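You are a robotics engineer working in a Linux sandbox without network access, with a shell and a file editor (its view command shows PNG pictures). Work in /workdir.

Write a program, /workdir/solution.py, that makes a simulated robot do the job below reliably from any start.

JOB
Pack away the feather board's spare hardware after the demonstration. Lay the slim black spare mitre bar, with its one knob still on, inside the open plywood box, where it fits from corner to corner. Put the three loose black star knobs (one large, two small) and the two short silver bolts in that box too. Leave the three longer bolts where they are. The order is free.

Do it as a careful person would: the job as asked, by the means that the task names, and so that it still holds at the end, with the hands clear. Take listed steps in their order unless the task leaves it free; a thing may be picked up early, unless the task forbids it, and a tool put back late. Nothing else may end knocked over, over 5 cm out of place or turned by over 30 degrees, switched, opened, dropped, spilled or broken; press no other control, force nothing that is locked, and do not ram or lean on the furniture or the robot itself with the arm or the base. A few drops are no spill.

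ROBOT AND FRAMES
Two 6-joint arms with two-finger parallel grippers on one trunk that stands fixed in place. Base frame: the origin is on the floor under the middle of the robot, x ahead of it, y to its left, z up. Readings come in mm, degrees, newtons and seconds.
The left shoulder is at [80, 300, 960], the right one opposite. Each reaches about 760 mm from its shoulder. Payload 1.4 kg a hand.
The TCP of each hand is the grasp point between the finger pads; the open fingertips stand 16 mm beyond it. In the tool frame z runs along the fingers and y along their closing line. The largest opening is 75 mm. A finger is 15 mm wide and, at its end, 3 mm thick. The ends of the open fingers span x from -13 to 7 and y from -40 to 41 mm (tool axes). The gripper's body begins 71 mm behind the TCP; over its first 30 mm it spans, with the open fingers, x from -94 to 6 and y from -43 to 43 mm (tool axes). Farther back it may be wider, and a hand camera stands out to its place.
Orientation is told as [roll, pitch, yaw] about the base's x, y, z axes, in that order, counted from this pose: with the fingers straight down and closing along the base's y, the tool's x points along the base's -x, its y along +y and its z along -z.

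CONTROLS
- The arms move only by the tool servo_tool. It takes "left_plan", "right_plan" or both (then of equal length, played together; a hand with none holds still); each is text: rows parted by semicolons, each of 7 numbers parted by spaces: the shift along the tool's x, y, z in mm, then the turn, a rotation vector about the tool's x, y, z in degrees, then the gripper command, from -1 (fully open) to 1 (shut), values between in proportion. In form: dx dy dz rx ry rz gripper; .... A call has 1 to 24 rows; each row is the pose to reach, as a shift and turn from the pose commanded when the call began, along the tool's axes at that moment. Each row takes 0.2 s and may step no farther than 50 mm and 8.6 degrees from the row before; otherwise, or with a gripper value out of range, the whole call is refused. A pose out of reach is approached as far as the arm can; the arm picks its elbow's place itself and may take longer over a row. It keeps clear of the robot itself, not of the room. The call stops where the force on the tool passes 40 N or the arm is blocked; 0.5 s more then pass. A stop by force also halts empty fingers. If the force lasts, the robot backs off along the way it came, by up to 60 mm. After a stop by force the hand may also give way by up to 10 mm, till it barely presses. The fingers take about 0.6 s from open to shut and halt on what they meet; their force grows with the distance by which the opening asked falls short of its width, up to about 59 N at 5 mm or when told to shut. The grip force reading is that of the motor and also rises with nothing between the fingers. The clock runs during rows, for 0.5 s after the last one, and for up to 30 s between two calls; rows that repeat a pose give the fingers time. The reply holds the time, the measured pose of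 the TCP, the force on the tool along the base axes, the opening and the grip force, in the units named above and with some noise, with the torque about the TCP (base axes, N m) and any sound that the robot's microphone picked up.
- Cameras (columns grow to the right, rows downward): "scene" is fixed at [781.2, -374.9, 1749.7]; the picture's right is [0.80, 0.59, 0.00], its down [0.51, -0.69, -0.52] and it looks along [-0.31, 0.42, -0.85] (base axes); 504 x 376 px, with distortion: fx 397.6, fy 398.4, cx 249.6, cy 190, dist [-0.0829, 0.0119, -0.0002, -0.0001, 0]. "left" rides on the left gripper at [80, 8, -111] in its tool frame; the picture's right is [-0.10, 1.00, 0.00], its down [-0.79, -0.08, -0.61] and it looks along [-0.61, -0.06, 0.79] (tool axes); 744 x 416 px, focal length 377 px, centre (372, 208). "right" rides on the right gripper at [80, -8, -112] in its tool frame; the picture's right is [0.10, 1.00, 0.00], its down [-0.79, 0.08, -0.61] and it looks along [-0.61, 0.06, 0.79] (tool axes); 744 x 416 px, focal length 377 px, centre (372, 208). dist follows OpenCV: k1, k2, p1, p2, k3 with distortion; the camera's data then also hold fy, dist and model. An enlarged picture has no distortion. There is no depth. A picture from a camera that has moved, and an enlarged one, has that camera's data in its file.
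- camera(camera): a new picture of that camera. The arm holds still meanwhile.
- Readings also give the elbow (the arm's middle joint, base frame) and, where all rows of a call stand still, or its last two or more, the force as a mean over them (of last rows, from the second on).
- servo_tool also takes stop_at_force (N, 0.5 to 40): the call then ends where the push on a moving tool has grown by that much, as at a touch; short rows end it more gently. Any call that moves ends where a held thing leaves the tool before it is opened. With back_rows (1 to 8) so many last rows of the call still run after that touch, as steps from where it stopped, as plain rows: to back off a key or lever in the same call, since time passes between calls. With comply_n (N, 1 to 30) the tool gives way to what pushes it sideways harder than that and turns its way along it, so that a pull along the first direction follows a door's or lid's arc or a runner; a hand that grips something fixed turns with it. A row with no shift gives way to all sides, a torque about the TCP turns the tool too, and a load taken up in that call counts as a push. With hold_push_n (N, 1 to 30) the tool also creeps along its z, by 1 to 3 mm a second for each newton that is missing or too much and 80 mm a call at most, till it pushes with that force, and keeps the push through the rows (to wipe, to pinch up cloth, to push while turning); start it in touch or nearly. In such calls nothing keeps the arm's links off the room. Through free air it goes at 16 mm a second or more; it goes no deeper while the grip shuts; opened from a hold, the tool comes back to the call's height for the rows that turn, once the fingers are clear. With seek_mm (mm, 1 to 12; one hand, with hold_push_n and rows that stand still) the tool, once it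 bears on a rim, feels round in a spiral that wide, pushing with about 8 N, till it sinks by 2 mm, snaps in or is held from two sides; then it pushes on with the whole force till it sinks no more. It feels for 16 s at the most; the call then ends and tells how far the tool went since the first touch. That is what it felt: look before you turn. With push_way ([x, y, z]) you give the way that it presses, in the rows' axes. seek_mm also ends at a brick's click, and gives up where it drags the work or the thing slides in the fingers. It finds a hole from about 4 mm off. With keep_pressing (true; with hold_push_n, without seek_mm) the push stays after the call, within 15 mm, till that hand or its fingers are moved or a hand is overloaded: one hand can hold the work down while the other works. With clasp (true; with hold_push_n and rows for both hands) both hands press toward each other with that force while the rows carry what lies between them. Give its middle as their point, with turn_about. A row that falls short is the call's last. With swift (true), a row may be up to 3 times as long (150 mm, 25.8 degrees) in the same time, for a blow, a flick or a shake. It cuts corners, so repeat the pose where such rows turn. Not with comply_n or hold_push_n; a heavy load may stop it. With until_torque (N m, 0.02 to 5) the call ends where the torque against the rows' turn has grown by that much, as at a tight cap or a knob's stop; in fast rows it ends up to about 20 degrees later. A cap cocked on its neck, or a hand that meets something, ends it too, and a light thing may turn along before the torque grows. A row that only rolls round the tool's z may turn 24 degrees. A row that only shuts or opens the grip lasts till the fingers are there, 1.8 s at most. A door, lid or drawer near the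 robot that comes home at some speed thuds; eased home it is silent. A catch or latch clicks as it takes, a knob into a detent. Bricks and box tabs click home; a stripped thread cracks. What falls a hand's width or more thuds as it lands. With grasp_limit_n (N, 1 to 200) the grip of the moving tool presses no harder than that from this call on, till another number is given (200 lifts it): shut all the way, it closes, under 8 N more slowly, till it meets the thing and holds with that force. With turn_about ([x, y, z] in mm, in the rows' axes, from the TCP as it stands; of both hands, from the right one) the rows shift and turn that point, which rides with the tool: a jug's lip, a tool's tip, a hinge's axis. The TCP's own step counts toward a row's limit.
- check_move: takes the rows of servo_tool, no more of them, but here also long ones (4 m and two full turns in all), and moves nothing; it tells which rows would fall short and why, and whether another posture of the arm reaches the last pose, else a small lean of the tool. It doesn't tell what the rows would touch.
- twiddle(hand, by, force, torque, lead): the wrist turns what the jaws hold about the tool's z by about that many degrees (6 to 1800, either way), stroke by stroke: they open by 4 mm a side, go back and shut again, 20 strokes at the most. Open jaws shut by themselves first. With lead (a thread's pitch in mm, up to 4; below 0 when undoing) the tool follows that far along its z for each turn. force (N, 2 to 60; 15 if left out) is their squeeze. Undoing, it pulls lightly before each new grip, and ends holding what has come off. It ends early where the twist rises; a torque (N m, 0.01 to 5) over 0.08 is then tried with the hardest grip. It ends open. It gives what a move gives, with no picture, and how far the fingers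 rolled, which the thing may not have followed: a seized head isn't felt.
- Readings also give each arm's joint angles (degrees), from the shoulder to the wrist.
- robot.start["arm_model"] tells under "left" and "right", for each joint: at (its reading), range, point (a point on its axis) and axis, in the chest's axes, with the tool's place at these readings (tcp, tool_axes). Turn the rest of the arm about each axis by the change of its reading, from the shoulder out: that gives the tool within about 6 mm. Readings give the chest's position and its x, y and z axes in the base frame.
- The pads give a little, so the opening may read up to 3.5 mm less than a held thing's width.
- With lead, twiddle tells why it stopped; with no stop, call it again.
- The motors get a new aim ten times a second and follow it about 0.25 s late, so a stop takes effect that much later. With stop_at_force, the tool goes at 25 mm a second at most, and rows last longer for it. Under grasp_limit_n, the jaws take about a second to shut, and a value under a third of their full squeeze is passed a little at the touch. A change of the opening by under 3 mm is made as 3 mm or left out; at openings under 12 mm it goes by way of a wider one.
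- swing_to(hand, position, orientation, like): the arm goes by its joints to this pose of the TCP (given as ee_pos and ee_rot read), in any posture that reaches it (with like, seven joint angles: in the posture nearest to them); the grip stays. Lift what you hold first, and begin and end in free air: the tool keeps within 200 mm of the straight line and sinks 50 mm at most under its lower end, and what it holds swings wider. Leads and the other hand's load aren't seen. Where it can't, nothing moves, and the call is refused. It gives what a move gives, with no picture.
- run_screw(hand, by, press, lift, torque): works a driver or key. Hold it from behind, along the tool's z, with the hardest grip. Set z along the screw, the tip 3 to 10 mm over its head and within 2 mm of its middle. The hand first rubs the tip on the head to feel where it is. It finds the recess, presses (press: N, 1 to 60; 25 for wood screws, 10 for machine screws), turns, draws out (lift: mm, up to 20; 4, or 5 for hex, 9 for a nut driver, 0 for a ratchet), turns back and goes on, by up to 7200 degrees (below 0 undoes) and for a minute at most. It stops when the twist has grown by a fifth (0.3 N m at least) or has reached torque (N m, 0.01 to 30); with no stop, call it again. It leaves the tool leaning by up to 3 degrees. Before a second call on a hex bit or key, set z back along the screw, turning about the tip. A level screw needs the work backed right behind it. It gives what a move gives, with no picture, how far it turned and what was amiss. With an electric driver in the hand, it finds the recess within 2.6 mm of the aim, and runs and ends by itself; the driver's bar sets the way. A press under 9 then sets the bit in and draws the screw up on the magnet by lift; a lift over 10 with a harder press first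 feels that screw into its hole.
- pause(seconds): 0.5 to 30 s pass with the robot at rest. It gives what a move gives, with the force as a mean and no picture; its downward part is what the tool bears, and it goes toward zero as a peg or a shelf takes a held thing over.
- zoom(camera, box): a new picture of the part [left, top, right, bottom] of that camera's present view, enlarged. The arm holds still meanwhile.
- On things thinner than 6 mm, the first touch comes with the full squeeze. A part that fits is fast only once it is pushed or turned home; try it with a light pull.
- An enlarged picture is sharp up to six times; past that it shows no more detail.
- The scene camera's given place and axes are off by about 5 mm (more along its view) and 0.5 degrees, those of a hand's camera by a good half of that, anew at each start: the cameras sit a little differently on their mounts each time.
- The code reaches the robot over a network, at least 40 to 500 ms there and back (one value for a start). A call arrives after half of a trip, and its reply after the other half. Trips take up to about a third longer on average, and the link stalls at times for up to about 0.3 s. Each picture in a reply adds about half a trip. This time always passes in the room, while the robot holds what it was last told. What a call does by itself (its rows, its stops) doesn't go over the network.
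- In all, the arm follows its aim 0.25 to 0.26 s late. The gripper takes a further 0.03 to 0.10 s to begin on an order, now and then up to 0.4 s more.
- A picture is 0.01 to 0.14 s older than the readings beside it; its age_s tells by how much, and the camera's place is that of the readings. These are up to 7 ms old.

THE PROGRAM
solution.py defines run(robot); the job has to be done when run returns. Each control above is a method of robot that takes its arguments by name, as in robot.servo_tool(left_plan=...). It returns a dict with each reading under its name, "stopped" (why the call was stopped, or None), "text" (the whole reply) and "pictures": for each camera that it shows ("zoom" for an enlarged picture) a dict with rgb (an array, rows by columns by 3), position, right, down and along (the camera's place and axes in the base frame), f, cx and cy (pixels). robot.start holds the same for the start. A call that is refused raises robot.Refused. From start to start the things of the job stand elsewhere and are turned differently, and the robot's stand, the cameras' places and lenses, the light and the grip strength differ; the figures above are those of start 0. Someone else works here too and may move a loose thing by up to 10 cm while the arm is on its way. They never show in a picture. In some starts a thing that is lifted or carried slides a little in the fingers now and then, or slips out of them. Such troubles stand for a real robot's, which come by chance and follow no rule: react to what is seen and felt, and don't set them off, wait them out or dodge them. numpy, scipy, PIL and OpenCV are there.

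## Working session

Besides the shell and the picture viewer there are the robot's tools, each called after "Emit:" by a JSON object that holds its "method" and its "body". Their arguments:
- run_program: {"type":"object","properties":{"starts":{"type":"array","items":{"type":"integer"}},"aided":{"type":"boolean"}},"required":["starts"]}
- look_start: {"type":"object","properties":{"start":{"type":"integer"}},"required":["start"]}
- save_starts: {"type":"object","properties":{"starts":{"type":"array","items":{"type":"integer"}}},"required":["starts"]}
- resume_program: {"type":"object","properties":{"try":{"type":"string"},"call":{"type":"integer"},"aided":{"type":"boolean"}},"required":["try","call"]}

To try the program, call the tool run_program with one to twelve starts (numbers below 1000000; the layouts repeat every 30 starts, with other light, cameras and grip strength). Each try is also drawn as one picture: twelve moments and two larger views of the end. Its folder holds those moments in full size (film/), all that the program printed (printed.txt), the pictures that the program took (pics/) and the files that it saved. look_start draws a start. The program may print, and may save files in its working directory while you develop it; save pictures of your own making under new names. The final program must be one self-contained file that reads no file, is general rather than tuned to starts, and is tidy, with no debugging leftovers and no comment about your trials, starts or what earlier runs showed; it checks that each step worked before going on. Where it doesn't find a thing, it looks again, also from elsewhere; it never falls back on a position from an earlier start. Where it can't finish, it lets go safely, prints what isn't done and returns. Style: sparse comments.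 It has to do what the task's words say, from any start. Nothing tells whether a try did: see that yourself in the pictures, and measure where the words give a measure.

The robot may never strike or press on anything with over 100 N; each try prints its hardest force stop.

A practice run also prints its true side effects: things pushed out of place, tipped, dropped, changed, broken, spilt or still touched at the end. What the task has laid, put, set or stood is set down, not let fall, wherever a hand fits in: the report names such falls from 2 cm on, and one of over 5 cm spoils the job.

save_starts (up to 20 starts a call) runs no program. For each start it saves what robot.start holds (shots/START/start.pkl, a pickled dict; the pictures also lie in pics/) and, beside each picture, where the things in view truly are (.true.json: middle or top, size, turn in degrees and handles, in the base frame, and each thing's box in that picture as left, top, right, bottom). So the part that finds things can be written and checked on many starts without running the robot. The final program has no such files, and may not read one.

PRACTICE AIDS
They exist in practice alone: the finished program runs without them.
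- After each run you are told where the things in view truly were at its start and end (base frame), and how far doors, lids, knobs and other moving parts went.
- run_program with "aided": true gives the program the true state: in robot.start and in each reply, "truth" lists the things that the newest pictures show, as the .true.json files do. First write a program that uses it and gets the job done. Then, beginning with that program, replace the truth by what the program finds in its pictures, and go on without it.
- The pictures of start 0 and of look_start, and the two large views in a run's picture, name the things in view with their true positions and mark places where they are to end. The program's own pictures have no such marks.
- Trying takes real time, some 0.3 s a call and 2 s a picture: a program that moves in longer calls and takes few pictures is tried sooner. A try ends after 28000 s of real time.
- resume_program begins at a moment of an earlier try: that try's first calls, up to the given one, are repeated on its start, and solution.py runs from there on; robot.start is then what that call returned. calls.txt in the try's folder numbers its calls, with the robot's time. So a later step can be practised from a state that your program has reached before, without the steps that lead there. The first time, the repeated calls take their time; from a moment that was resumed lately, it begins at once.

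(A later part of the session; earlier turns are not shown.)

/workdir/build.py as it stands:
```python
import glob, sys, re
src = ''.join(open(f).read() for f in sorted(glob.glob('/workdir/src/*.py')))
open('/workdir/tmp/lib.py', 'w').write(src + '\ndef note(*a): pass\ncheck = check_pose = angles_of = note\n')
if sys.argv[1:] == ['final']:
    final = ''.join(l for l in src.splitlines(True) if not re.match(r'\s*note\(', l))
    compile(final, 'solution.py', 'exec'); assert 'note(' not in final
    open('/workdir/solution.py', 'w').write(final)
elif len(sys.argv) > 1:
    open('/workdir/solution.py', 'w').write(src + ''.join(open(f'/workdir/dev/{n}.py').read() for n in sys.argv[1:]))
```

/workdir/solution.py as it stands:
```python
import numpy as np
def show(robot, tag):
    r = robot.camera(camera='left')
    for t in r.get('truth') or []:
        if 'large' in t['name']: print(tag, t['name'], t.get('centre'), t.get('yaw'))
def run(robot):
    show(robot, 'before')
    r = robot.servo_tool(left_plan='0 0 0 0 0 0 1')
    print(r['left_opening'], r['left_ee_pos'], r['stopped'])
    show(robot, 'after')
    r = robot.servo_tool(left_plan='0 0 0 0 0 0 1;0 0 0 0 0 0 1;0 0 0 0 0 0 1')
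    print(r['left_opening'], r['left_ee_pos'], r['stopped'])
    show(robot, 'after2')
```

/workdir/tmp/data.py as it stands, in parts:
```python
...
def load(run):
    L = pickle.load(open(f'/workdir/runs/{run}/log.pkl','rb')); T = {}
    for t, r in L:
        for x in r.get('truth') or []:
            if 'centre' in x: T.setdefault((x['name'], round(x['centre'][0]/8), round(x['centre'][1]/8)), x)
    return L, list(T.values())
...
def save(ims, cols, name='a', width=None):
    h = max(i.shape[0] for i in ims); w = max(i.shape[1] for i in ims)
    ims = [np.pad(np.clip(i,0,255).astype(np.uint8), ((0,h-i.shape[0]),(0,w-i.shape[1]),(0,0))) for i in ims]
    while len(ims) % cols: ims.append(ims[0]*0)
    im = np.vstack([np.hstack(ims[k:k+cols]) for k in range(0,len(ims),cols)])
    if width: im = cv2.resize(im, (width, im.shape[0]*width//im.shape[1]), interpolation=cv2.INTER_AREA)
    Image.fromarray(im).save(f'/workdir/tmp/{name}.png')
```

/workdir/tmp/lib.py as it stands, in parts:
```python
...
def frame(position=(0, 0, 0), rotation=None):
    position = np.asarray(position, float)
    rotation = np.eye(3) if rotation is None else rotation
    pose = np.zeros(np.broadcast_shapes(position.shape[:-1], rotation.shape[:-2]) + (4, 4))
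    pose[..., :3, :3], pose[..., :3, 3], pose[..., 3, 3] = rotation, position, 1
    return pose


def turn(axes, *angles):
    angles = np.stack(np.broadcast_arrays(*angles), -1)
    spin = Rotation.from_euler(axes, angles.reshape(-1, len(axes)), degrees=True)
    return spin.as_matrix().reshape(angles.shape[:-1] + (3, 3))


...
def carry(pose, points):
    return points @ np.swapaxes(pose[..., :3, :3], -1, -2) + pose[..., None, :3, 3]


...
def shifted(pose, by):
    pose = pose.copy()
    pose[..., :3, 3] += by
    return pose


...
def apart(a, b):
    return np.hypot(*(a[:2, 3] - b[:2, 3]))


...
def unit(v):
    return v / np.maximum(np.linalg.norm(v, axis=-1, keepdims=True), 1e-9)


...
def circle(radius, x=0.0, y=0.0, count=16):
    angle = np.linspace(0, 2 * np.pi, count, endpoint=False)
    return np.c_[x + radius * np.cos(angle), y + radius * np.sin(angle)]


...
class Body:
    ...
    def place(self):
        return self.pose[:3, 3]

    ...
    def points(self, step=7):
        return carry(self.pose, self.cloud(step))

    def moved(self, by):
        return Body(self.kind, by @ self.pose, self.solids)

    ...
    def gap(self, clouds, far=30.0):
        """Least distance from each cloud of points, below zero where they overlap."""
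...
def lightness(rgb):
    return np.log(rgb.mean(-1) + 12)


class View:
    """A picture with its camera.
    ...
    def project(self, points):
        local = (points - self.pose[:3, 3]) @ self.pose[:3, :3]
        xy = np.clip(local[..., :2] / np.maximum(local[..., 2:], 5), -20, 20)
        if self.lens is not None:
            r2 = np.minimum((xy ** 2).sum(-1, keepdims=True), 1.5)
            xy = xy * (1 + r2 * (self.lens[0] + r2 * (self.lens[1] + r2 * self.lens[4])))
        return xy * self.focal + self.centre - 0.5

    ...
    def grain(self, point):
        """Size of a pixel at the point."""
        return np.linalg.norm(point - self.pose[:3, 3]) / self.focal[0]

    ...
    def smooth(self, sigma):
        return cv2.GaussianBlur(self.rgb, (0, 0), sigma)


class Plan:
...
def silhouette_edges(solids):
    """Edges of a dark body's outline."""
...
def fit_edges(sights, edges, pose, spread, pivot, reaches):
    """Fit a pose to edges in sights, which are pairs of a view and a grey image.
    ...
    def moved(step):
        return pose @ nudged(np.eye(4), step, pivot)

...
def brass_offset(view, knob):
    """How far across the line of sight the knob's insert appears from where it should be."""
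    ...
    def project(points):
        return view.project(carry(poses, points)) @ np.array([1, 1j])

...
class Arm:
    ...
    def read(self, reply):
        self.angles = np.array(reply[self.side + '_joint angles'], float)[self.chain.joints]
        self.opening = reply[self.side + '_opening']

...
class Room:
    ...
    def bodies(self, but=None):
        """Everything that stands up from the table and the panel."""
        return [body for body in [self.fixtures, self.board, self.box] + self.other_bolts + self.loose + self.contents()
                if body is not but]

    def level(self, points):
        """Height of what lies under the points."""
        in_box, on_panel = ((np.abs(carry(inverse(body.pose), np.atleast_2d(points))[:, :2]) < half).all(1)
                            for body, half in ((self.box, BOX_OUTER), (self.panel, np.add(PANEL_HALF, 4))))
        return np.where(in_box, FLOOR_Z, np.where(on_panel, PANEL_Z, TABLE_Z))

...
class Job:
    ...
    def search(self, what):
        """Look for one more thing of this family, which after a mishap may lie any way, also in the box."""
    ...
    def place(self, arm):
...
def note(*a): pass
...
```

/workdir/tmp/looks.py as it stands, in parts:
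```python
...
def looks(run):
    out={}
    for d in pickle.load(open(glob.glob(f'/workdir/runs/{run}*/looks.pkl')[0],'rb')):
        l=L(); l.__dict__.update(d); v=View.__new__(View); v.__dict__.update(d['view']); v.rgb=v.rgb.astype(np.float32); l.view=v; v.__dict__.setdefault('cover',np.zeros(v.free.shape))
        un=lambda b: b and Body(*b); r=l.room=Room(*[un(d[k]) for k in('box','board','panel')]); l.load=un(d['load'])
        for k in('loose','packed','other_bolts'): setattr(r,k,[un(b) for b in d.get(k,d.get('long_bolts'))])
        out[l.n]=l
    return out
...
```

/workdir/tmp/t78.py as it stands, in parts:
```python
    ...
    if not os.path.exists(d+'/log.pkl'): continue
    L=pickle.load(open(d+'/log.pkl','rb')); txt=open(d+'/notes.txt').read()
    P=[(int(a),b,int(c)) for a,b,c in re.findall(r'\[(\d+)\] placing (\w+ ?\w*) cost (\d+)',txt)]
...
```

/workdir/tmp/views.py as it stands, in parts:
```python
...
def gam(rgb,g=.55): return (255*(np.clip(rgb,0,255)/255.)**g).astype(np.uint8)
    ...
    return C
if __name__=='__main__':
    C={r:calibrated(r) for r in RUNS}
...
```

View /workdir/tmp/a.png

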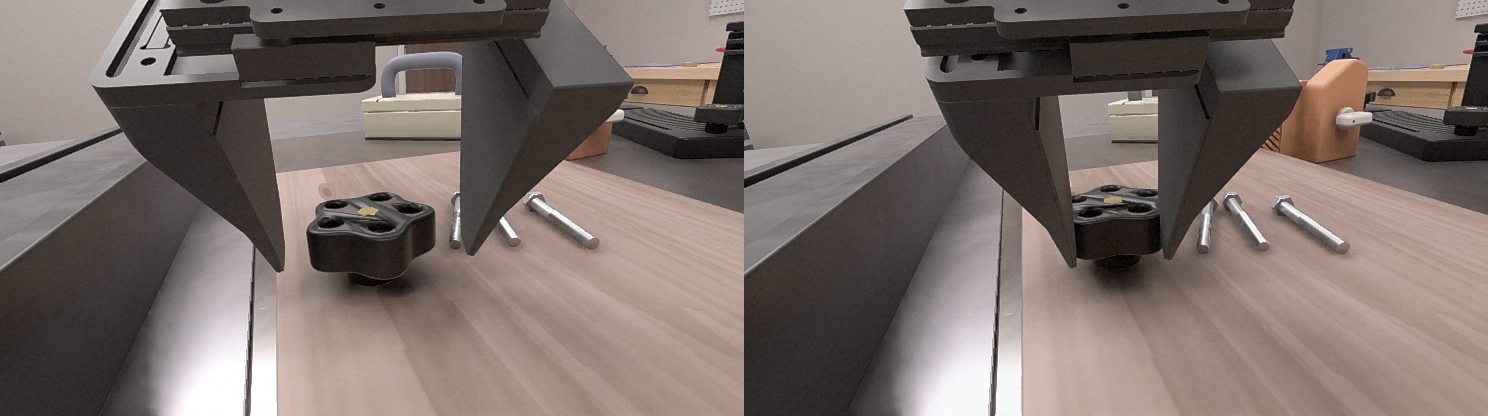

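```bash
cd /workdir; sed -n 140,219p src/b_view.py; grep -n "^SHAPES" -B2 -A42 src/a_geometry.py; grep -n "def refit" -A22 src/bc_fallen.py; cat dev/main.py | head -70
```

```text
    for x, y in ((1, 0), (0, 1), (-1, 0), (0, -1)):
        points.append((np.array([x, y]) + t * [-y, x]) * half)
        along.append(np.tile([-y, x, 0.0], (count, 1)))
        outward.append(np.tile([x, y, 0.0], (count, 1)))
    return at_height(np.vstack(points), 0.0), np.vstack(along), np.vstack(outward)


def rectangle_edges(*rectangles):
    """Edges of rectangles (half sizes, 1 if brighter outside or else -1)."""
    parts = [(*sides(half, 36), sign) for half, sign in rectangles]
    points, along, bright = (np.vstack(part) for part in zip(*[(p, a, sign * o) for p, a, o, sign in parts]))

    def edges(view, pose):
        pixels, ahead, aside = (view.project(carry(pose, points + step)) for step in (0, along, bright))
        normals = unit((ahead - pixels)[:, ::-1] * [1, -1])
        return points, normals * np.sign(((aside - pixels) * normals).sum(1))[:, None]

    return edges


def silhouette_edges(solids):
    """Edges of a dark body's outline."""
    points = np.vstack([prism(outline(solid, 2), *np.linspace(*solid[5:], 7 if solid[4] else 2)) for solid in solids])

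    def edges(view, pose):
        mask = cv2.GaussianBlur(view.shadow(Body('', pose, solids).blocks()).astype(np.float32), (0, 0), 1.5)
        pixels = view.project(carry(pose, points))
        cover, down, right = (map_coordinates(image, pixels.T[::-1], order=1) for image in (mask, *np.gradient(mask)))
        rim = np.flatnonzero((cover > 0.2) & (cover < 0.72))
        rim = rim[np.unique(pixels[rim] // 2, axis=0, return_index=True)[1]]
        return points[rim], -unit(np.c_[right, down][rim])

    return edges


def find_edges(view, image, pixels, normals, reach):
    """Search along the normals for the nearest strong step up in the image."""
    offsets = np.arange(-reach - 1, reach + 1.01, 0.25)
    line = pixels[:, None] + offsets[:, None] * normals[:, None]
    profile = map_coordinates(image, [line[..., 1], line[..., 0]], order=1, mode='nearest')
    step, offsets = profile[:, 8:] - profile[:, :-8], offsets[4:-4]
    best = (step * np.exp(-0.5 * (offsets / reach) ** 2)).argmax(1)
    seen = view.lookup(view.free, line).all(1)
    return pixels + offsets[best, None] * normals, seen, seen & (step[np.arange(len(best)), best] > 9)


Fit = namedtuple('Fit', 'pose share count')


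def fit_edges(sights, edges, pose, spread, pivot, reaches):
    """Fit a pose to edges in sights, which are pairs of a view and a grey image.

    The spread of the shift and of the turn about the pivot is given along the pose's own axes.
    Returns the pose with the share and number of the visible edge points that agree.
    """
    step, pivot, spread = np.zeros(6), carry(inverse(pose), pivot[None])[0], np.array(spread, float)

    def moved(step):
        return pose @ nudged(np.eye(4), step, pivot)

    def misfit(step):
        return np.concatenate([((view.project(carry(moved(step), points)) - found) * normals).sum(1)
                               for view, points, found, normals in matches])

    def cost(step):
        error = misfit(step) / max(0.7, reach / 5)
        return np.r_[np.sign(error) * np.sqrt(np.log1p(error ** 2)), 1.5 * step / spread]

    for reach in reaches:
        matches, visible = [], 0
        for view, image in sights:
            points, normals = edges(view, moved(step))
            found, seen, good = find_edges(view, image, view.project(carry(moved(step), points)), normals, reach)
            matches.append((view, points[good], found[good], normals[good]))
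            visible += seen.sum()
        step = least_squares(cost, step, x_scale=spread, max_nfev=15).x
    agree = int((np.abs(misfit(step)) < 0.47 * reaches[-1]).sum())
    return Fit(moved(step), agree / max(visible, 1), agree)


127-
128-# Upright solids: a rectangle x0, x1, y0, y1, grown by a radius, between two heights.
129:SHAPES = {
130-    'bar': [(-107.5, 107.5, -9.5, 9.5, 0, 0, 9.5), (88, 88, 0, 0, 27, 15, 41), (88, 88, 0, 0, 4, 41, 56)],
131-    'large knob': [(0, 0, 0, 0, 10, 0, 14), (0, 0, 0, 0, 26.5, 14, 30)],
132-    'small knob': [(0, 0, 0, 0, 9, 0, 12), (-9, 9, -9, 9, 9, 12, 27)],
133-    'short bolt': [(-17, 12, -4, 4, 0, 0, 9), (12, 17, -6.5, 6.5, 0, 0, 12)],
134-    'long bolt': [(-30, 25, -4, 4, 0, 0, 9), (25, 30, -6.5, 6.5, 0, 0, 12)],
135-    'box': walls(BOX_INNER, BOX_OUTER, TABLE_Z - RIM_Z),
136-    'panel': [(-PANEL_HALF[0], PANEL_HALF[0], -PANEL_HALF[1], PANEL_HALF[1], 0, TABLE_Z - PANEL_Z, 0)],
137-    'tall board': [(-20, 272, -23, 19, 0, -152, -24), (34, 258, -54, -23, 0, -152, -36),
138-                   (16, 34, -42, -23, 0, -152, -36), (0, 0, 0, 0, 27, -24, 1), (200, 200, 0, 0, 27, -24, 1),
139-                   (52, 172, -16, 16, 0, -24, 52), (85, 230, 19, 32, 0, -152, -62)],
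140-}
141-
142-
143-# How each kind is gripped: the place along it and the height, the range of widths that it reads
144-# between the fingers, and the period of its equivalent headings.
145-Hold = namedtuple('Hold', 'along height widths period')
146-HOLDS = {
147-    'bar': Hold(BAR_BALANCE, 5, (14, 23), 180),
148-    'large knob': Hold(0, 22, (38, 57), 36),
149-    'small knob': Hold(0, 20.5, (28, 47), 90),
150-    'short bolt': Hold(-4, 4, (3, 14.5), 180),
151-}
152-
153-
154-def family(kind):
155-    return kind.split()[-1]
156-
157-
158-def grip_point(kind):
159-    return np.array([HOLDS[kind].along, 0, HOLDS[kind].height], float)
160-
161-
162-def outline(solid, step=None):
163-    x0, x1, y0, y1, radius = solid[:5]
164-    if not radius:
165-        return rectangle(x0, x1, y0, y1, step)
166-    ring = circle(radius, count=20 if step is None else max(8, int(6.3 * radius / step)))
167-    return ring + np.where(ring > 0, (x1, y1), (x0, y0))
168-
169-
170-class Body:
171-    def __init__(self, kind, pose, solids=None):
120:def refit(view, kind, pose, spread):
121-    """Fit a thing near its expected pose; tells whether it shows there, and its pose."""
122-    point = grip_point(kind)
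123-
124-    def cost(poses):
125-        change = difference(shifted(inverse(pose) @ poses @ frame(point), -point), np.eye(4))
126-        return 0.01 * ((change / spread) ** 2).sum(1)
127-
128-    value, seen = fit_outline([view], kind, poses_near(pose, kind, spread, 4000), spread, cost)
129-    note('refit', value)
130-    return value > 0.2 or kind == 'bar' and bar_agreement([view], seen) > 0.42, seen
131-
132-


NAMES = {'bar': 'spare mitre bar', 'large knob': 'large star knob', 'small knob': 'small four-lobed knob', 'short bolt': 'short hex bolt', 'long bolt': 'hex bolt', 'box': 'plywood box'}
def angles_of(p):
    x, y, z = p[:3, :3].T
    return np.degrees([np.arctan2(-y[0], y[1]), np.arctan2(-x[2], -z[2]), np.arcsin(y[2])]).round()
def check(job, body):
    T = [t for e in job.robot.log[::-1] for t in (e[2].get('truth') or []) if t['name'] == NAMES[body.kind] and 'centre' in t and np.hypot(*(body.place[:2] - t['centre'][:2])) < 40]
    if not T: return f'{body.place.round()} yaw {yaw_of(body.pose):.0f}'
    t = T[0]
    return f"{body.place.round()} yaw {yaw_of(body.pose):.0f} err {(body.place[:2] - t['centre'][:2]).round(1)} true yaw {t['yaw']:.0f} tilt {t.get('tilt')} z {t.get('foot_top_z')}"
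def check_pose(job, pose, kind='bar'):
    T = [t for e in job.robot.log[::-1][:1] for t in (e[2].get('truth') or []) if 'centre' in t]
    mid = carry(pose, np.array([[0, 0, 28. if kind == 'bar' else 14.5], [88, 0, 28]]))
    near = lambda names, p: min([t for t in T if t['name'] in names], key=lambda t: np.linalg.norm(p - t['centre']), default=None)
    t = near([NAMES[kind]] if kind == 'bar' else [NAMES['large knob'], NAMES['small knob']], mid[0]); k = near(['threaded star knob'], mid[1])
    s = f'{mid[0].round()} tilt {tilt_of(pose):.0f}'
    if t: s += f"/{t['tilt']} err {(mid[0] - t['centre']).round()}"
    if k and kind == 'bar': s += f" knob {(mid[1] - k['centre']).round()}"
    return s
_run = run
def run(robot):
    global note
    robot = Rec(robot); plain = note
    note = lambda *a: plain(f'[{len(robot.log) - 1}]', *[round(float(x), 2) if isinstance(x, (float, np.floating)) else x for x in a])
    looks, jobs = [], []; plain_look = Arm.look; plain_init = Job.__init__
    def init(job, robot): jobs.append(job); plain_init(job, robot)
    def look(arm):
        v = plain_look(arm); r = jobs[0].room; pack = lambda b: b and (b.kind, b.pose.copy())
        if r: looks.append(dict(n=len(robot.log) - 1, side=arm.side, view={**v.__dict__, 'rgb': v.rgb.astype(np.uint8)}, pose=arm.pose, opening=arm.opening, load=pack(arm.load), box=pack(r.box), board=pack(r.board), panel=pack(r.panel),
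                          loose=[pack(b) for b in r.loose], packed=[pack(b) for b in r.packed], other_bolts=[pack(b) for b in r.other_bolts], truth=robot.log[-1][2].get('truth')))
        return v
    Arm.look = look; Job.__init__ = init
    try: _run(robot)
    except Exception: note(traceback.format_exc())
    robot.save(); pickle.dump(looks, open('looks.pkl', 'wb'))
```

```bash
cd /workdir/tmp; ls ../runs/*/looks.pkl | wc -l; cat > t91.py <<'E'
from data import *
import re
from views import gam
def lobed(count, core, ring, lobe, first, stem, low, top):
    return [(0,0,0,0,stem,0,low+.5),(0,0,0,0,core,low,top)]+[(x,x,y,y,lobe,low,top) for x,y in circle(ring,count=count)@turn('z',first)[:2,:2].T]
SOL={'large knob':lobed(5,21.3,17.4,9.3,0,10,14.5,29),'small knob':lobed(4,16.9,13.3,8.2,45,9,12.5,26)}
def mkview(d):
    v=View.__new__(View); v.__dict__=dict(d['view']); v.rgb=v.rgb.astype(np.float32); return v
def fit_knob(view,kind,pose):
    top=pose[:3,3]+[0,0,22]
    reaches=np.clip(np.array([5,3,1.8,1.2])/view.grain(top),3,48)
    return fit_edges([(view,60*lightness(view.smooth(0.8)))],silhouette_edges(SOL[kind]),pose,(12,12,12,1,1,6),top,reaches)
def cases():
    for f in sorted(glob.glob('/workdir/runs/0[34]*/looks.pkl')):
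        d=f[:-10]
        if int(d.split('/')[-1][:3])<36: continue
        N=open(d+'/notes.txt').read(); L={l['n']:l for l in pickle.load(open(f,'rb'))}
        for m in re.finditer(r'\[(\d+)\] grasp (\w+ knob).*\n(?:.*\n)*?\[(\d+)\] aim \[(.*)\]',N):
            n=int(m[3])
            if n not in L or n-int(m[1])>10: continue
            l=L[n]; k=min([b for b in l['loose'] if 'knob' in b[0]],key=lambda b:apart(b[1],l['pose']))
            prev=max(x for x in L if x<=int(m[1])); nxt=min([x for x in L if x>n],default=None)
            g=re.search(r'gripped ([\d.]+)',N[m.end():])
            yield d[-12:],k,L[prev],l,L.get(nxt),g and g[1]
if __name__=='__main__':
    ims=[];R=[]
    for name,(kind,pose),near,l,nxt,g in cases():
        out=[]
        for x in (near,l,nxt):
            v=mkview(x); p=pose
            if x is nxt:
                if not x['load']: out.append((0,0,0)); continue
                p=x['pose']@x['load'][1]
            b=Body(kind,p); e=brass_offset(v,b)
            if np.linalg.norm(e)>12: out.append((np.nan,0,0)); continue
            p=shifted(p,e); fit=fit_knob(v,kind,p); top=p[:3,3]+[0,0,22]; ray=unit(top-v.pose[:3,3])
            out.append(((carry(fit.pose,np.array([[0,0,22.]]))[0]-top)@ray,fit.share,fit.count))
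            if x is l:
                im=gam(v.rgb,.7).copy(); P,_=silhouette_edges(SOL[kind])(v,fit.pose)
                for q in v.project(carry(fit.pose,P))[::2]: cv2.circle(im,tuple(np.rint(q).astype(int)),0,(0,255,0))
                c=np.rint(v.project(top)).astype(int); im=np.pad(im,((100,100),(100,100),(0,0)))[c[1]+30:c[1]+170,c[0]+15:c[0]+185][::-1,::-1].copy(); cv2.putText(im,f'{out[-1][0]:.1f} {fit.share:.2f}',(2,12),0,.45,(255,255,0)); ims.append(im)
        R.append((kind[0]=='l',pose[2,3]>880,*[o[0] for o in out],*[o[1] for o in out]))
    R=np.array(R); np.save('r91',R)
    for a in (0,1):
        for b in (0,1):
            r=R[(R[:,0]==a)&(R[:,1]==b)]
            if len(r): print('large' if a else 'small','panel' if b else 'table',len(r),'mean',np.nanmean(r[:,2:],0),'sd',np.nanstd(r[:,2:5],0),'sd diff',np.nanstd(r[:,3]-r[:,4]).round(1),np.nanstd(r[:,3]-r[:,2]).round(1))
    save(ims[:60],10)
E
time python3 t91.py
```

```text
33
small table 25 mean [3.6  4.33 9.1  0.83 0.65 0.63] sd [4.96 5.79 8.37] sd diff 8.2 4.4
small panel 25 mean [ 3.87  3.91 12.52  0.85  0.77  0.67] sd [4.39 5.93 8.56] sd diff 8.3 6.7
large panel 23 mean [-4.55 -1.5   3.14  0.89  0.87  0.56] sd [2.88 2.54 3.63] sd diff 2.5 3.1
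real	0m17.119s
user	0m14.143s
sys	0m2.648s
```

View /workdir/tmp/a.png

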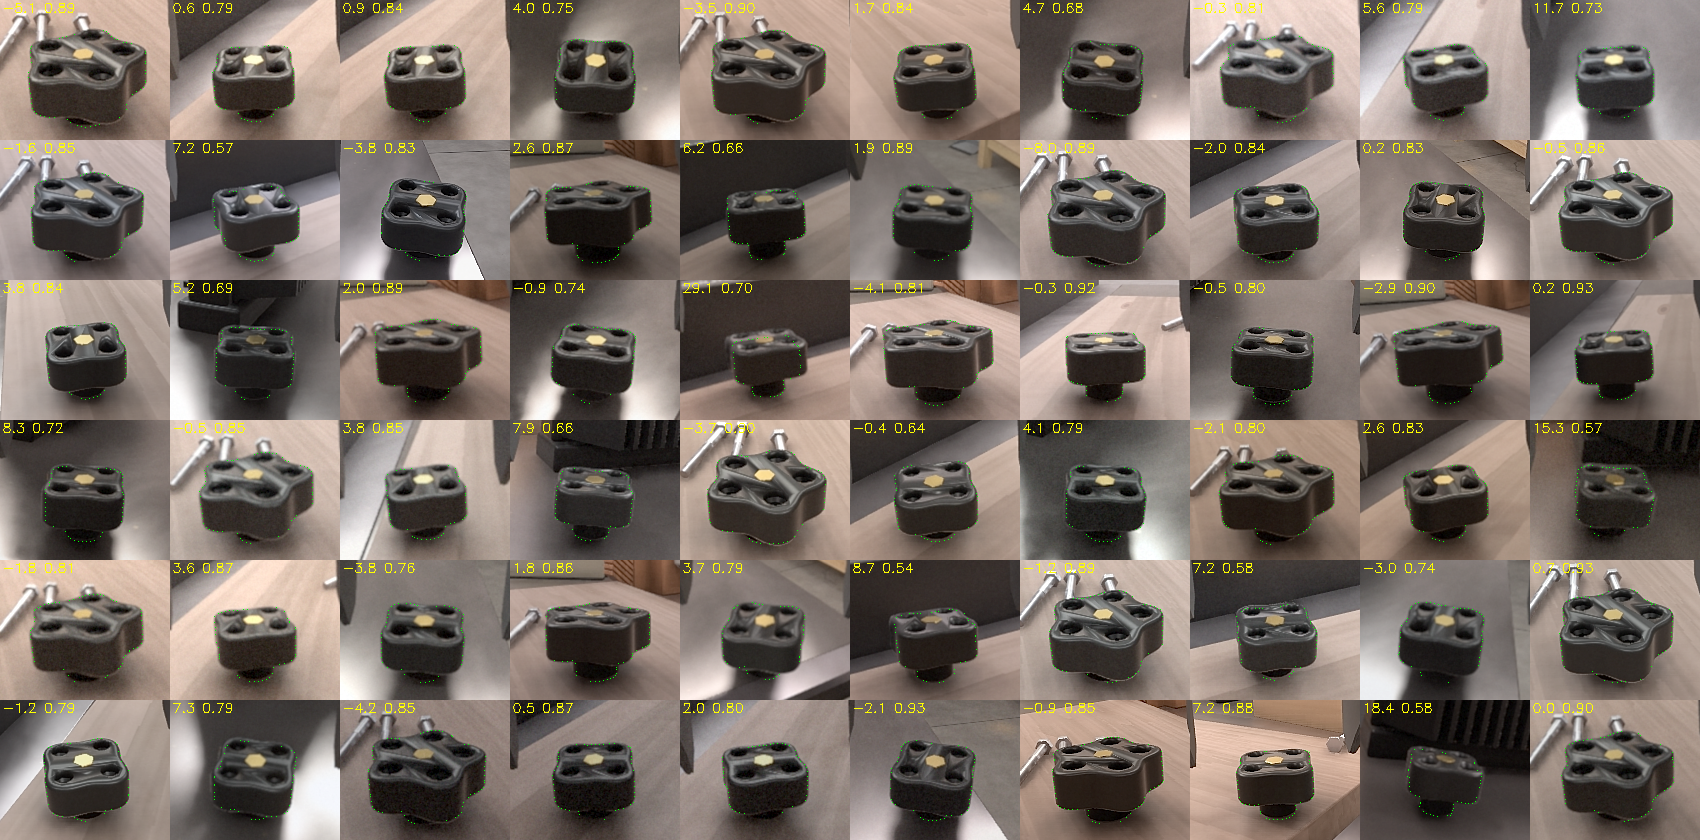

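```bash
cd /workdir; python3 build.py rec main; python3 tmp/lint.py 2>&1 | tail -5
```

```text
undefined {'kw'}
unused globals []
long lines 11 lines 2045
```

Emit:
{"method": "run_program", "body": {"starts": [109], "aided": true}}

```text
start 109: the program ran to its end; ended at 509 s after 291 calls; force stops 0; side effects: none; picture: runs/047_start109/film.png
truly, at the start (base frame, mm): spare mitre bar middle [589.0, 227.0, 918.0], turned 144.0 degrees; plywood box top [536.0, 1.0, 875.0], turned 0.0 degrees; large star knob middle [577.0, 310.0, 905.0], turned 110.0 degrees; plywood box middle [536.0, 1.0, 901.0], turned 0.0 degrees; small four-lobed knob middle [508.0, -282.0, 883.0], turned 45.0 degrees; small four-lobed knob middle [493.0, 402.0, 903.0], turned 29.0 degrees; short hex bolt middle [462.0, 203.0, 894.0], turned 179.0 degrees; short hex bolt middle [452.0, -118.0, 874.0], turned -180.0 degrees; threaded star knob middle [518.0, 278.0, 918.0], turned 144.0 degrees; fence lock lever middle [277.0, 538.0, 772.0], turned to -0.0 degrees (shut 0.0, open 70.0); tall board far knob middle [570.0, -127.0, 1013.0], turned to 0.0 degrees (shut 0.0, open 270.0); walnut panel middle [627.0, 308.0, 880.0], turned 88.0 degrees; hex bolt middle [635.0, 283.0, 894.0], turned -94.0 degrees; tall board comb middle [696.0, -162.0, 939.0], slid to 0.0 (shut 0.0, open 9.0); tall board side knob middle [675.0, -104.0, 930.0], turned to 0.0 degrees (shut 0.0, open 270.0); hex bolt middle [652.0, 310.0, 894.0], turned -102.0 degrees
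truly, at the end (base frame, mm): spare mitre bar middle [541.0, -4.0, 903.0], turned 143.0 degrees; plywood box top [536.0, 1.0, 875.0], turned 0.0 degrees; large star knob middle [518.0, -45.0, 890.0], turned 37.0 degrees; plywood box middle [536.0, 1.0, 901.0], turned 0.0 degrees; small four-lobed knob middle [550.0, 45.0, 888.0], turned 66.0 degrees; small four-lobed knob middle [602.0, 16.0, 893.0], turned -133.0 degrees; short hex bolt middle [475.0, -62.0, 879.0], turned 105.0 degrees; short hex bolt middle [473.0, 7.0, 879.0], turned -93.0 degrees; fence lock lever middle [277.0, 538.0, 772.0], turned to -0.0 degrees (shut 0.0, open 70.0); walnut panel middle [627.0, 308.0, 880.0], turned 88.0 degrees; tall board far knob middle [570.0, -127.0, 1013.0], turned to 0.0 degrees (shut 0.0, open 270.0); plywood board middle [594.0, 653.0, 879.0], turned 90.0 degrees; hex bolt middle [635.0, 282.0, 895.0], turned -85.0 degrees; hex bolt middle [657.0, 329.0, 895.0], turned -108.0 degrees; hex bolt middle [652.0, 308.0, 895.0], turned -94.0 degrees
truly, parts that move: fence lock lever turns from 0 (shut) to 70 (open) degrees: -0 at the start, -0 to -0 on the way, -0 at the end; tall board far knob turns from 0 (shut) to 270 (open) degrees: 0 at the start, 0 to 0 on the way, 0 at the end; tall board comb slides from 0 (shut) to 9 (open) mm: 0 at the start, 0 to 0 on the way, 0 at the end; tall board side knob turns from 0 (shut) to 270 (open) degrees: 0 at the start, 0 to 0 on the way, 0 at the end; hold-down arm turns from 0 (shut) to 60 (open) degrees: -0 at the start, -0 to -0 on the way, -0 at the end; flat board far knob turns from 0 (shut) to 270 (open) degrees: 0 at the start, 0 to 0 on the way, 0 at the end; small board magnet knob turns from 0 (shut) to 180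 (open) degrees: -0 at the start, -0 to -0 on the way, -0 at the end; small magnetic board comb slides from 0 (shut) to 8 (open) mm: -0 at the start, -0 to -0 on the way, -0 at the end
Setback: stopped in row 13 (left hand): the held thing left the tool; the commanded pose is now the measured one
The bar, three knobs and two short bolts are in the box.
```

```bash
cd /workdir; grep -vE "step|cal |notice" runs/047_start109/notes.txt | cut -c1-170 | head -70
```

```text
[11] box [535.  -4. 933.] yaw 0 err [-1.2 -4.6] true yaw 0 tilt 0 z [870.0, 933.0] board [ 569. -131. 1022.] 0.0 panel [628.5 302.3 890. ]
[22] bar fit 0.98 191
[23] grasp bar [589. 222. 890.] yaw 144 err [ 0.4 -4.9] true yaw 144 tilt 0 z [890.0, 946.0] cost 5 [-36.  32.   1.] 39.9 [38.9]
[26] bar fit 0.86 142
[26] aim [-3.3 -3.   0. ] -0.3 [586. 219. 890.] yaw 144 err [-2.9 -7.8] true yaw 144 tilt 0 z [890.0, 946.0]
[33] touched [ 1.7  0.1 -2.6  0.1 -0.5  0.1]
[35] gripped 17.3 [ 1.5 -1.1 -1.2  0.2 -0.4 -0. ]
[38] held 0.75 51 [-2.8  0.2  0.1  0.1  2.6  0. ] 17.3
[38] placing bar cost 8 [-37.  30.   1.] [  1.4  -2.9 -56.1] [27.7]
[40] held 0.64 34 [-0.4  0.7  1.8 -0.1  1.3 -0. ] 17.3
[40] rim 1.0 115 [0.7 1.2 1.2 0.2 0.2 0. ]
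[43] held 0.83 52 [ 0.7 -0.7 -2.7  0.3 -2.1  0.1] 17.3
[43] rim 0.99 155 [ 0.1 -0.7 -1.1 -0.1 -0.  -0. ]
[51] down [ 2.8 -1.7 -1.6 -0.3 -1.2  0.2]
[54] placed [540.  -7. 875.] yaw 144 err [-0.5 -3.5] true yaw 143 tilt 0 z [875.0, 931.0]
[55] refit 0.29
[55] confirm True [542.  -8. 902.] tilt 1/0 err [ 1. -4. -1.] knob [ 0. -5.  1.] True
[57] found [(1.26, 'large knob', array([572., 309., 890.]))]
[58] grasp large knob [578. 302. 890.] yaw 38 err [ 0.7 -7.6] true yaw 110 tilt 0 z [890.0, 920.0] cost 1 [-14.  32.   2.] 75.0 [46.3]
[62] aim [-1.2 -0.5 -1.8]
[70] gripped 51.0 [-0.5  0.2 -0.4 -0.   0.2 -0. ]
[73] placing large knob cost 19 [-91.  34.   5.] [-22.9 -41.4 -57. ] [16.8]
[75] rim 1.0 131 [0.4 2.1 1.4 0.5 0.  0.2]
[78] rim 1.0 126 [ 0.4  0.1 -0.9  0.  -0.  -0. ]
[87] down [ 1.4 -1.1  0.5 -0.2 -0.3 -0. ]
[90] placed [515. -46. 875.] yaw -39 err [-2.8 -1.3] true yaw 37 tilt 0 z [875.0, 905.0]
[93] found [(1.19, 'small knob', array([486., 402., 890.]))]
[94] grasp small knob [494. 397. 890.] yaw 74 err [ 0.8 -5.5] true yaw 29 tilt 0 z [890.0, 917.0] cost 2 [74. 33.  1.] 69.0 [38.5]
[97] aim [ 1.8 -2.  -2.3]
[104] gripped 35.4 [ 0.5  0.  -0.7 -0.   0.   0.1]
[107] placing small knob cost 19 [-67.  34.   6.] [ 54.3  18.4 -57. ] [12.1]
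[108]    short t: 188.6 left_ee_pos: [525.2, 230.9, 1009.1] left_ee_rot: [-1.7, -26.2, 16.6] left_contact_force: [0.9, -0.7, 0.1] left_moment: [0.02, 0.01, -0.01] left_op
[108] TROUBLE stopped in row 13 (left hand): the held thing left the tool; the commanded pose is now the measured one
[124] examined 0.33 small knob [472. 241. 905.] tilt 82/90 err [-6. -4. -3.] in box False
[125] grasp small knob [485. 247. 903.] yaw 10 err [7.3 2. ] true yaw -69 tilt 90 z [877.0, 939.0] cost 16 [32. 30. -0.] 66.3 [52.3]
[128] refit 0.62
[128] aim askew True [12.8  7.2 -3. ]
[136] gripped 36.7 [ 0.9 -1.2  1.  -0.3 -0.2 -0.2]
[139] placing small knob cost 18 [-41.  34.   5.] [ 60.8  18.4 -54.9] [13.1]
[141] rim 1.0 94 [ 1.8  1.2  1.5 -0.   0.2 -0. ]
[145] rim 1.0 92 [ 0.5 -0.9 -1.2 -0.1  0.1 -0. ]
[154] down [ 1.1 -0.5 -0.4 -0.  -0.6  0.3]
[157] placed [597.  16. 875.] yaw -72 err [-5.5  0.3] true yaw -133 tilt 90 z [862.0, 924.0]
[171] found [(1.47, 'small knob', array([ 504., -291.,  870.]))]
[172] grasp small knob [ 506. -287.  870.] yaw 88 err [-2.2 -5.1] true yaw 45 tilt 0 z [870.0, 897.0] cost 1 [ 1. 31. -2.] 68.28 [56.4]
[175] aim [-0.3 -0.4 -0.5]
[182] gripped 35.4 [ 0.   0.6 -0.9  0.2  0.2  0.2]
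[185] placing small knob cost 15 [21. 35.  3.] [ 11.6  40.1 -57.2] [7.1]
[187] rim 1.0 139 [-1.1 -0.6 -0.2  0.   0.  -0. ]
[189] rim 1.0 143 [-0.9  1.1 -0.1  0.1 -0.   0.1]
[197] down [ 0.5  0.   1.5  0.5 -0.6  0. ]
[200] placed [547.  37. 875.] yaw 109 err [-2.8 -8.2] true yaw 66 tilt 0 z [875.0, 902.0]
[212] found [(0.64, 'short bolt', array([458., 199., 890.]))]
[213] grasp short bolt [466. 200. 890.] yaw -90 err [ 3.8 -3. ] true yaw 178 tilt 95 z [884.0, 904.0] cost 3 [-82.  12.   1.] 33.26 [30.4]
[216] found [(0.64, 'short bolt', array([465., 203., 890.]))]
[216] aim [-1.   2.6  0. ] 3.0 [465. 203. 890.] yaw 93 err [ 2.8 -0.4] true yaw 178 tilt 95 z [884.0, 904.0]
[222] touched [-0.9 -0.2 -1.2 -0.1  0.2  0.1]
[224] gripped 11.2 [-0.5 -0.3 -0.7 -0.2  0.1  0.1]
[227] placing short bolt cost 18 [ -6.  16. -16.] [-69.  -56.6 -50.6] [22.1]
[229] rim 0.91 149 [2.3 3.2 0.8 0.3 0.2 0.2]
[233] rim 0.95 140 [-1.1 -1.3 -1.2  0.1  0.2 -0.1]
[240] down [ 0.9 -1.   2.5 -0.5 -0.6 -0. ]
[243] placed [466. -61. 875.] yaw -5 err [-9.   1.1] true yaw 105 tilt 95 z [870.0, 889.0]
[258] found [(0.73, 'short bolt', array([ 448., -121.,  870.]))]
[259] grasp short bolt [ 449. -125.  870.] yaw -102 err [-3.  -6.8] true yaw -180 tilt 95 z [865.0, 884.0] cost 11 [80. 33. -1.] 36.5 [39.9]
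[262] found [(0.53, 'short bolt', array([ 446., -121.,  870.]))]
[262] aim [-2.6  4.   0. ] 3.0 [ 446. -121.  870.] yaw -99 err [-5.6 -2.8] true yaw -180 tilt 95 z [865.0, 884.0]
[269] touched [-0.3  0.  -2.5 -0.1  0.1  0.2]
[271] gripped 4.8 [-0.6 -0.6 -1.1 -0.1  0.3  0.1]
[274] placing short bolt cost 14 [10. 25. 13.] [-61.    2.4 -52.7] [30.9]
```

```bash
cd /workdir; cat > dev/shove.py <<'E'

_inspect = Job.inspect
_rng = np.random.default_rng(5)
def inspect(job, arm, thing):
    if not getattr(thing, 'shoved', False) and job.setbacks == 0:
        thing.shoved = True
        rng = np.random.default_rng(int(abs(thing.place[0] * 1000)))
        for _ in range(200):
            a = rng.uniform(0, 6.283); d = rng.uniform(40, 100) * np.array([np.cos(a), np.sin(a), 0])
            ghost = thing.moved(frame(d)); p = ghost.points()
            if (job.room.level(p) == thing.place[2]).all() and p[:, 0].min() > job.room.near_edge and min(b.gap(p[None])[0] for b in job.room.bodies(thing)) > 3:
                note('SHOVE', thing.kind, thing.place, d); thing.pose = ghost.pose; break
    return _inspect(job, arm, thing)
Job.inspect = inspect
E
python3 build.py rec main shove
```

```text
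(no output)
```

Emit:
{"method": "run_program", "body": {"starts": [236,237,238,229], "aided": true}}

```text
start 236: the program ran to its end; ended at 413 s after 279 calls; force stops 0; side effects: none; picture: runs/048_start236/film.png
truly, at the start (base frame, mm): spare mitre bar middle [589.0, 227.0, 918.0], turned 144.0 degrees; plywood box top [510.0, 30.0, 875.0], turned 90.0 degrees; large star knob middle [577.0, 310.0, 905.0], turned 110.0 degrees; plywood box middle [510.0, 30.0, 901.0], turned 90.0 degrees; small four-lobed knob middle [497.0, -261.0, 883.0], turned 152.0 degrees; small four-lobed knob middle [451.0, 394.0, 903.0], turned -66.0 degrees; short hex bolt middle [462.0, 203.0, 894.0], turned 179.0 degrees; short hex bolt middle [452.0, -118.0, 874.0], turned -180.0 degrees; threaded star knob middle [518.0, 278.0, 918.0], turned 144.0 degrees; tall board far knob middle [570.0, -127.0, 1013.0], turned to 0.0 degrees (shut 0.0, open 270.0); walnut panel middle [627.0, 308.0, 880.0], turned 88.0 degrees; tall board comb middle [696.0, -162.0, 939.0], slid to 0.0 (shut 0.0, open 9.0); hex bolt middle [635.0, 283.0, 894.0], turned -94.0 degrees; tall board side knob middle [675.0, -104.0, 930.0], turned to 0.0 degrees (shut 0.0, open 270.0); hex bolt middle [652.0, 310.0, 894.0], turned -102.0 degrees; tall black feather board middle [697.0, -127.0, 944.0], turned -180.0 degrees
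truly, at the end (base frame, mm): spare mitre bar middle [520.0, 25.0, 903.0], turned 127.0 degrees; plywood box top [510.0, 30.0, 875.0], turned 90.0 degrees; large star knob middle [554.0, 69.0, 890.0], turned 122.0 degrees; plywood box middle [510.0, 30.0, 901.0], turned 90.0 degrees; small four-lobed knob middle [499.0, -27.0, 888.0], turned -133.0 degrees; small four-lobed knob middle [472.0, 18.0, 888.0], turned -49.0 degrees; short hex bolt middle [566.0, 7.0, 880.0], turned 42.0 degrees; short hex bolt middle [518.0, 9.0, 887.0], turned 121.0 degrees; walnut panel middle [627.0, 308.0, 880.0], turned 88.0 degrees; threaded star knob middle [468.0, 95.0, 903.0], turned 127.0 degrees; plywood board middle [594.0, 653.0, 879.0], turned 90.0 degrees; hex bolt middle [635.0, 282.0, 895.0], turned -85.0 degrees; tall board far knob middle [570.0, -127.0, 1013.0], turned to 0.0 degrees (shut 0.0, open 270.0); hex bolt middle [657.0, 329.0, 895.0], turned -108.0 degrees; hex bolt middle [652.0, 308.0, 895.0], turned -93.0 degrees
truly, parts that move: tall board far knob turns from 0 (shut) to 270 (open) degrees: 0 at the start, 0 to 0 on the way, 0 at the end; tall board comb slides from 0 (shut) to 9 (open) mm: 0 at the start, 0 to 0 on the way, 0 at the end; tall board side knob turns from 0 (shut) to 270 (open) degrees: 0 at the start, 0 to 0 on the way, 0 at the end; hold-down arm turns from 0 (shut) to 60 (open) degrees: -0 at the start, -0 to -0 on the way, -0 at the end; tall board near knob turns from 0 (shut) to 270 (open) degrees: 0 at the start, 0 to 0 on the way, 0 at the end; rip fence slides from -90 (shut) to 360 (open) mm: 0 at the start, 0 to 0 on the way, 0 at the end; small board magnet knob turns from 0 (shut) to 180 (open) degrees: -0 at the start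, -0 to -0 on the way, -0 at the end; small magnetic board comb slides from 0 (shut) to 8 (open) mm: -0 at the start, -0 to -0 on the way, -0 at the end
The bar, three knobs and two short bolts are in the box.

start 237: the program ran to its end; ended at 466 s after 303 calls; force stops 0; side effects: none; picture: runs/048_start237/film.png
truly, at the start (base frame, mm): spare mitre bar middle [639.0, 177.0, 918.0], turned 144.0 degrees; plywood box top [591.0, -36.0, 875.0], turned 3.0 degrees; large star knob middle [627.0, 260.0, 905.0], turned 110.0 degrees; plywood box middle [591.0, -36.0, 901.0], turned 3.0 degrees; small four-lobed knob middle [543.0, -344.0, 883.0], turned -150.0 degrees; small four-lobed knob middle [542.0, 363.0, 903.0], turned -25.0 degrees; short hex bolt middle [512.0, 153.0, 894.0], turned 179.0 degrees; short hex bolt middle [502.0, -168.0, 874.0], turned -180.0 degrees; threaded star knob middle [568.0, 228.0, 918.0], turned 144.0 degrees; walnut panel middle [677.0, 258.0, 880.0], turned 88.0 degrees; tall board far knob middle [620.0, -177.0, 1013.0], turned to 0.0 degrees (shut 0.0, open 270.0); hex bolt middle [685.0, 233.0, 894.0], turned -94.0 degrees; hex bolt middle [702.0, 260.0, 894.0], turned -102.0 degrees; hex bolt middle [708.0, 280.0, 894.0], turned -116.0 degrees; tall board side knob middle [725.0, -154.0, 930.0], turned to 0.0 degrees (shut 0.0, open 270.0); tall board comb middle [746.0, -212.0, 939.0], slid to 0.0 (shut 0.0, open 9.0)
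truly, at the end (base frame, mm): spare mitre bar middle [598.0, -42.0, 903.0], turned 146.0 degrees; plywood box top [591.0, -36.0, 875.0], turned 3.0 degrees; large star knob middle [582.0, -66.0, 890.0], turned 28.0 degrees; plywood box middle [591.0, -36.0, 901.0], turned 3.0 degrees; small four-lobed knob middle [531.0, -71.0, 888.0], turned -134.0 degrees; small four-lobed knob middle [656.0, -25.0, 888.0], turned -90.0 degrees; short hex bolt middle [611.0, -6.0, 879.0], turned -178.0 degrees; short hex bolt middle [582.0, 15.0, 879.0], turned 110.0 degrees; tall board far knob middle [620.0, -177.0, 1013.0], turned to 0.0 degrees (shut 0.0, open 270.0); plywood board middle [644.0, 603.0, 879.0], turned 90.0 degrees
truly, parts that move: tall board far knob turns from 0 (shut) to 270 (open) degrees: 0 at the start, 0 to 0 on the way, 0 at the end; tall board side knob turns from 0 (shut) to 270 (open) degrees: 0 at the start, 0 to 0 on the way, 0 at the end; tall board comb slides from 0 (shut) to 9 (open) mm: 0 at the start, 0 to 0 on the way, 0 at the end; hold-down arm turns from 0 (shut) to 60 (open) degrees: -0 at the start, -0 to -0 on the way, -0 at the end; tall board near knob turns from 0 (shut) to 270 (open) degrees: 0 at the start, 0 to 0 on the way, 0 at the end; small board magnet knob turns from 0 (shut) to 180 (open) degrees: -0 at the start, -0 to -0 on the way, -0 at the end; rip fence slides from -90 (shut) to 360 (open) mm: 0 at the start, 0 to 0 on the way, 0 at the end; small magnetic board comb slides from 0 (shut) to 8 (open) mm: -0 at the start, -0 to -0 on the way, -0 at the end
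The bar, three knobs and two short bolts are in the box.

start 238: the program ran to its end; ended at 484 s after 274 calls; force stops 0; side effects: none; picture: runs/048_start238/film.png
truly, at the start (base frame, mm): spare mitre bar middle [539.0, 177.0, 918.0], turned 144.0 degrees; plywood box top [470.0, -32.0, 875.0], turned 10.0 degrees; large star knob middle [527.0, 260.0, 905.0], turned 110.0 degrees; plywood box middle [470.0, -32.0, 901.0], turned 10.0 degrees; small four-lobed knob middle [447.0, -266.0, 883.0], turned 57.0 degrees; small four-lobed knob middle [505.0, 342.0, 903.0], turned -98.0 degrees; short hex bolt middle [412.0, 153.0, 894.0], turned 179.0 degrees; threaded star knob middle [468.0, 228.0, 918.0], turned 144.0 degrees; walnut panel middle [577.0, 258.0, 880.0], turned 88.0 degrees; tall board far knob middle [520.0, -177.0, 1013.0], turned to 0.0 degrees (shut 0.0, open 270.0); hex bolt middle [585.0, 233.0, 894.0], turned -94.0 degrees; hex bolt middle [602.0, 260.0, 894.0], turned -102.0 degrees; hex bolt middle [608.0, 280.0, 894.0], turned -116.0 degrees; tall board side knob middle [625.0, -154.0, 930.0], turned to 0.0 degrees (shut 0.0, open 270.0); tall board comb middle [646.0, -212.0, 939.0], slid to 0.0 (shut 0.0, open 9.0); tall black feather board middle [647.0, -177.0, 944.0], turned -180.0 degrees
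truly, at the end (base frame, mm): spare mitre bar middle [476.0, -41.0, 903.0], turned 154.0 degrees; plywood box top [470.0, -32.0, 875.0], turned 10.0 degrees; large star knob middle [454.0, -83.0, 890.0], turned 46.0 degrees; plywood box middle [470.0, -32.0, 901.0], turned 10.0 degrees; small four-lobed knob middle [464.0, 11.0, 888.0], turned 81.0 degrees; small four-lobed knob middle [514.0, -5.0, 888.0], turned 166.0 degrees; short hex bolt middle [550.0, -38.0, 879.0], turned -168.0 degrees; short hex bolt middle [505.0, -82.0, 880.0], turned -73.0 degrees; plywood board middle [544.0, 603.0, 879.0], turned 90.0 degrees; tall board far knob middle [520.0, -177.0, 1013.0], turned to 0.0 degrees (shut 0.0, open 270.0); walnut panel middle [577.0, 258.0, 880.0], turned 88.0 degrees; teal board fifth feather middle [465.0, 733.0, 880.0], turned to 0.0 degrees (shut 0.0, open 14.0); teal board fourth feather middle [489.0, 733.0, 880.0], turned to 0.0 degrees (shut 0.0, open 14.0); hex bolt middle [608.0, 280.0, 894.0], turned -116.0 degrees; hex bolt middle [585.0, 233.0, 894.0], turned -94.0 degrees; hex bolt middle [602.0, 260.0, 894.0], turned -102.0 degrees
truly, parts that move: tall board far knob turns from 0 (shut) to 270 (open) degrees: 0 at the start, 0 to 0 on the way, 0 at the end; tall board side knob turns from 0 (shut) to 270 (open) degrees: 0 at the start, 0 to 0 on the way, 0 at the end; tall board comb slides from 0 (shut) to 9 (open) mm: 0 at the start, 0 to 0 on the way, 0 at the end; hold-down arm turns from 0 (shut) to 60 (open) degrees: -0 at the start, -0 to -0 on the way, -0 at the end; teal board fifth feather turns from 0 (shut) to 14 (open) degrees: 0 at the start, 0 to 0 on the way, 0 at the end; teal board fourth feather turns from 0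 (shut) to 14 (open) degrees: 0 at the start, 0 to 0 on the way, 0 at the end; fence lock lever turns from 0 (shut) to 70 (open) degrees: -0 at the start, -0 to -0 on the way, -0 at the end; small board magnet knob turns from 0 (shut) to 180 (open) degrees: -0 at the start, -0 to -0 on the way, -0 at the end
The bar, three knobs and two short bolts are in the box.

start 229: the program ran to its end; ended at 428 s after 305 calls; force stops 0; side effects: none; picture: runs/048_start229/film.png
truly, at the start (base frame, mm): spare mitre bar middle [589.0, 227.0, 918.0], turned 144.0 degrees; plywood box top [536.0, 1.0, 875.0], turned 0.0 degrees; large star knob middle [577.0, 310.0, 905.0], turned 110.0 degrees; plywood box middle [536.0, 1.0, 901.0], turned 0.0 degrees; small four-lobed knob middle [508.0, -282.0, 883.0], turned 45.0 degrees; small four-lobed knob middle [493.0, 402.0, 903.0], turned 29.0 degrees; short hex bolt middle [462.0, 203.0, 894.0], turned 179.0 degrees; short hex bolt middle [452.0, -118.0, 874.0], turned -180.0 degrees; threaded star knob middle [518.0, 278.0, 918.0], turned 144.0 degrees; tall board far knob middle [570.0, -127.0, 1013.0], turned to 0.0 degrees (shut 0.0, open 270.0); walnut panel middle [627.0, 308.0, 880.0], turned 88.0 degrees; hex bolt middle [635.0, 283.0, 894.0], turned -94.0 degrees; tall board comb middle [696.0, -162.0, 939.0], slid to 0.0 (shut 0.0, open 9.0); tall board side knob middle [675.0, -104.0, 930.0], turned to 0.0 degrees (shut 0.0, open 270.0); hex bolt middle [652.0, 310.0, 894.0], turned -102.0 degrees; tall black feather board middle [697.0, -127.0, 944.0], turned -180.0 degrees
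truly, at the end (base frame, mm): spare mitre bar middle [544.0, -7.0, 903.0], turned 143.0 degrees; plywood box top [536.0, 1.0, 875.0], turned 0.0 degrees; large star knob middle [521.0, -43.0, 890.0], turned 49.0 degrees; plywood box middle [536.0, 1.0, 901.0], turned 0.0 degrees; small four-lobed knob middle [542.0, 51.0, 888.0], turned 64.0 degrees; small four-lobed knob middle [588.0, 18.0, 888.0], turned -115.0 degrees; short hex bolt middle [481.0, -67.0, 880.0], turned 141.0 degrees; short hex bolt middle [469.0, -5.0, 880.0], turned 107.0 degrees; walnut panel middle [627.0, 308.0, 880.0], turned 88.0 degrees; hex bolt middle [635.0, 283.0, 894.0], turned -94.0 degrees; plywood board middle [594.0, 653.0, 879.0], turned 90.0 degrees; hex bolt middle [658.0, 330.0, 894.0], turned -116.0 degrees; hex bolt middle [652.0, 310.0, 894.0], turned -102.0 degrees; tall board far knob middle [570.0, -127.0, 1013.0], turned to 0.0 degrees (shut 0.0, open 270.0)
truly, parts that move: tall board far knob turns from 0 (shut) to 270 (open) degrees: 0 at the start, 0 to 0 on the way, 0 at the end; tall board comb slides from 0 (shut) to 9 (open) mm: 0 at the start, 0 to 0 on the way, 0 at the end; tall board side knob turns from 0 (shut) to 270 (open) degrees: 0 at the start, 0 to 0 on the way, 0 at the end; hold-down arm turns from 0 (shut) to 60 (open) degrees: -0 at the start, -0 to -0 on the way, -0 at the end; tall board near knob turns from 0 (shut) to 270 (open) degrees: 0 at the start, 0 to 0 on the way, 0 at the end; fence lock lever turns from 0 (shut) to 70 (open) degrees: -0 at the start, -0 to -0 on the way, -0 at the end; rip fence slides from -90 (shut) to 360 (open) mm: 0 at the start, 0 to 0 on the way, 0 at the end; small board magnet knob turns from 0 (shut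) to 180 (open) degrees: -0 at the start, -0 to -0 on the way, -0 at the end
Setback: the bar has moved
The bar, three knobs and two short bolts are in the box.
```

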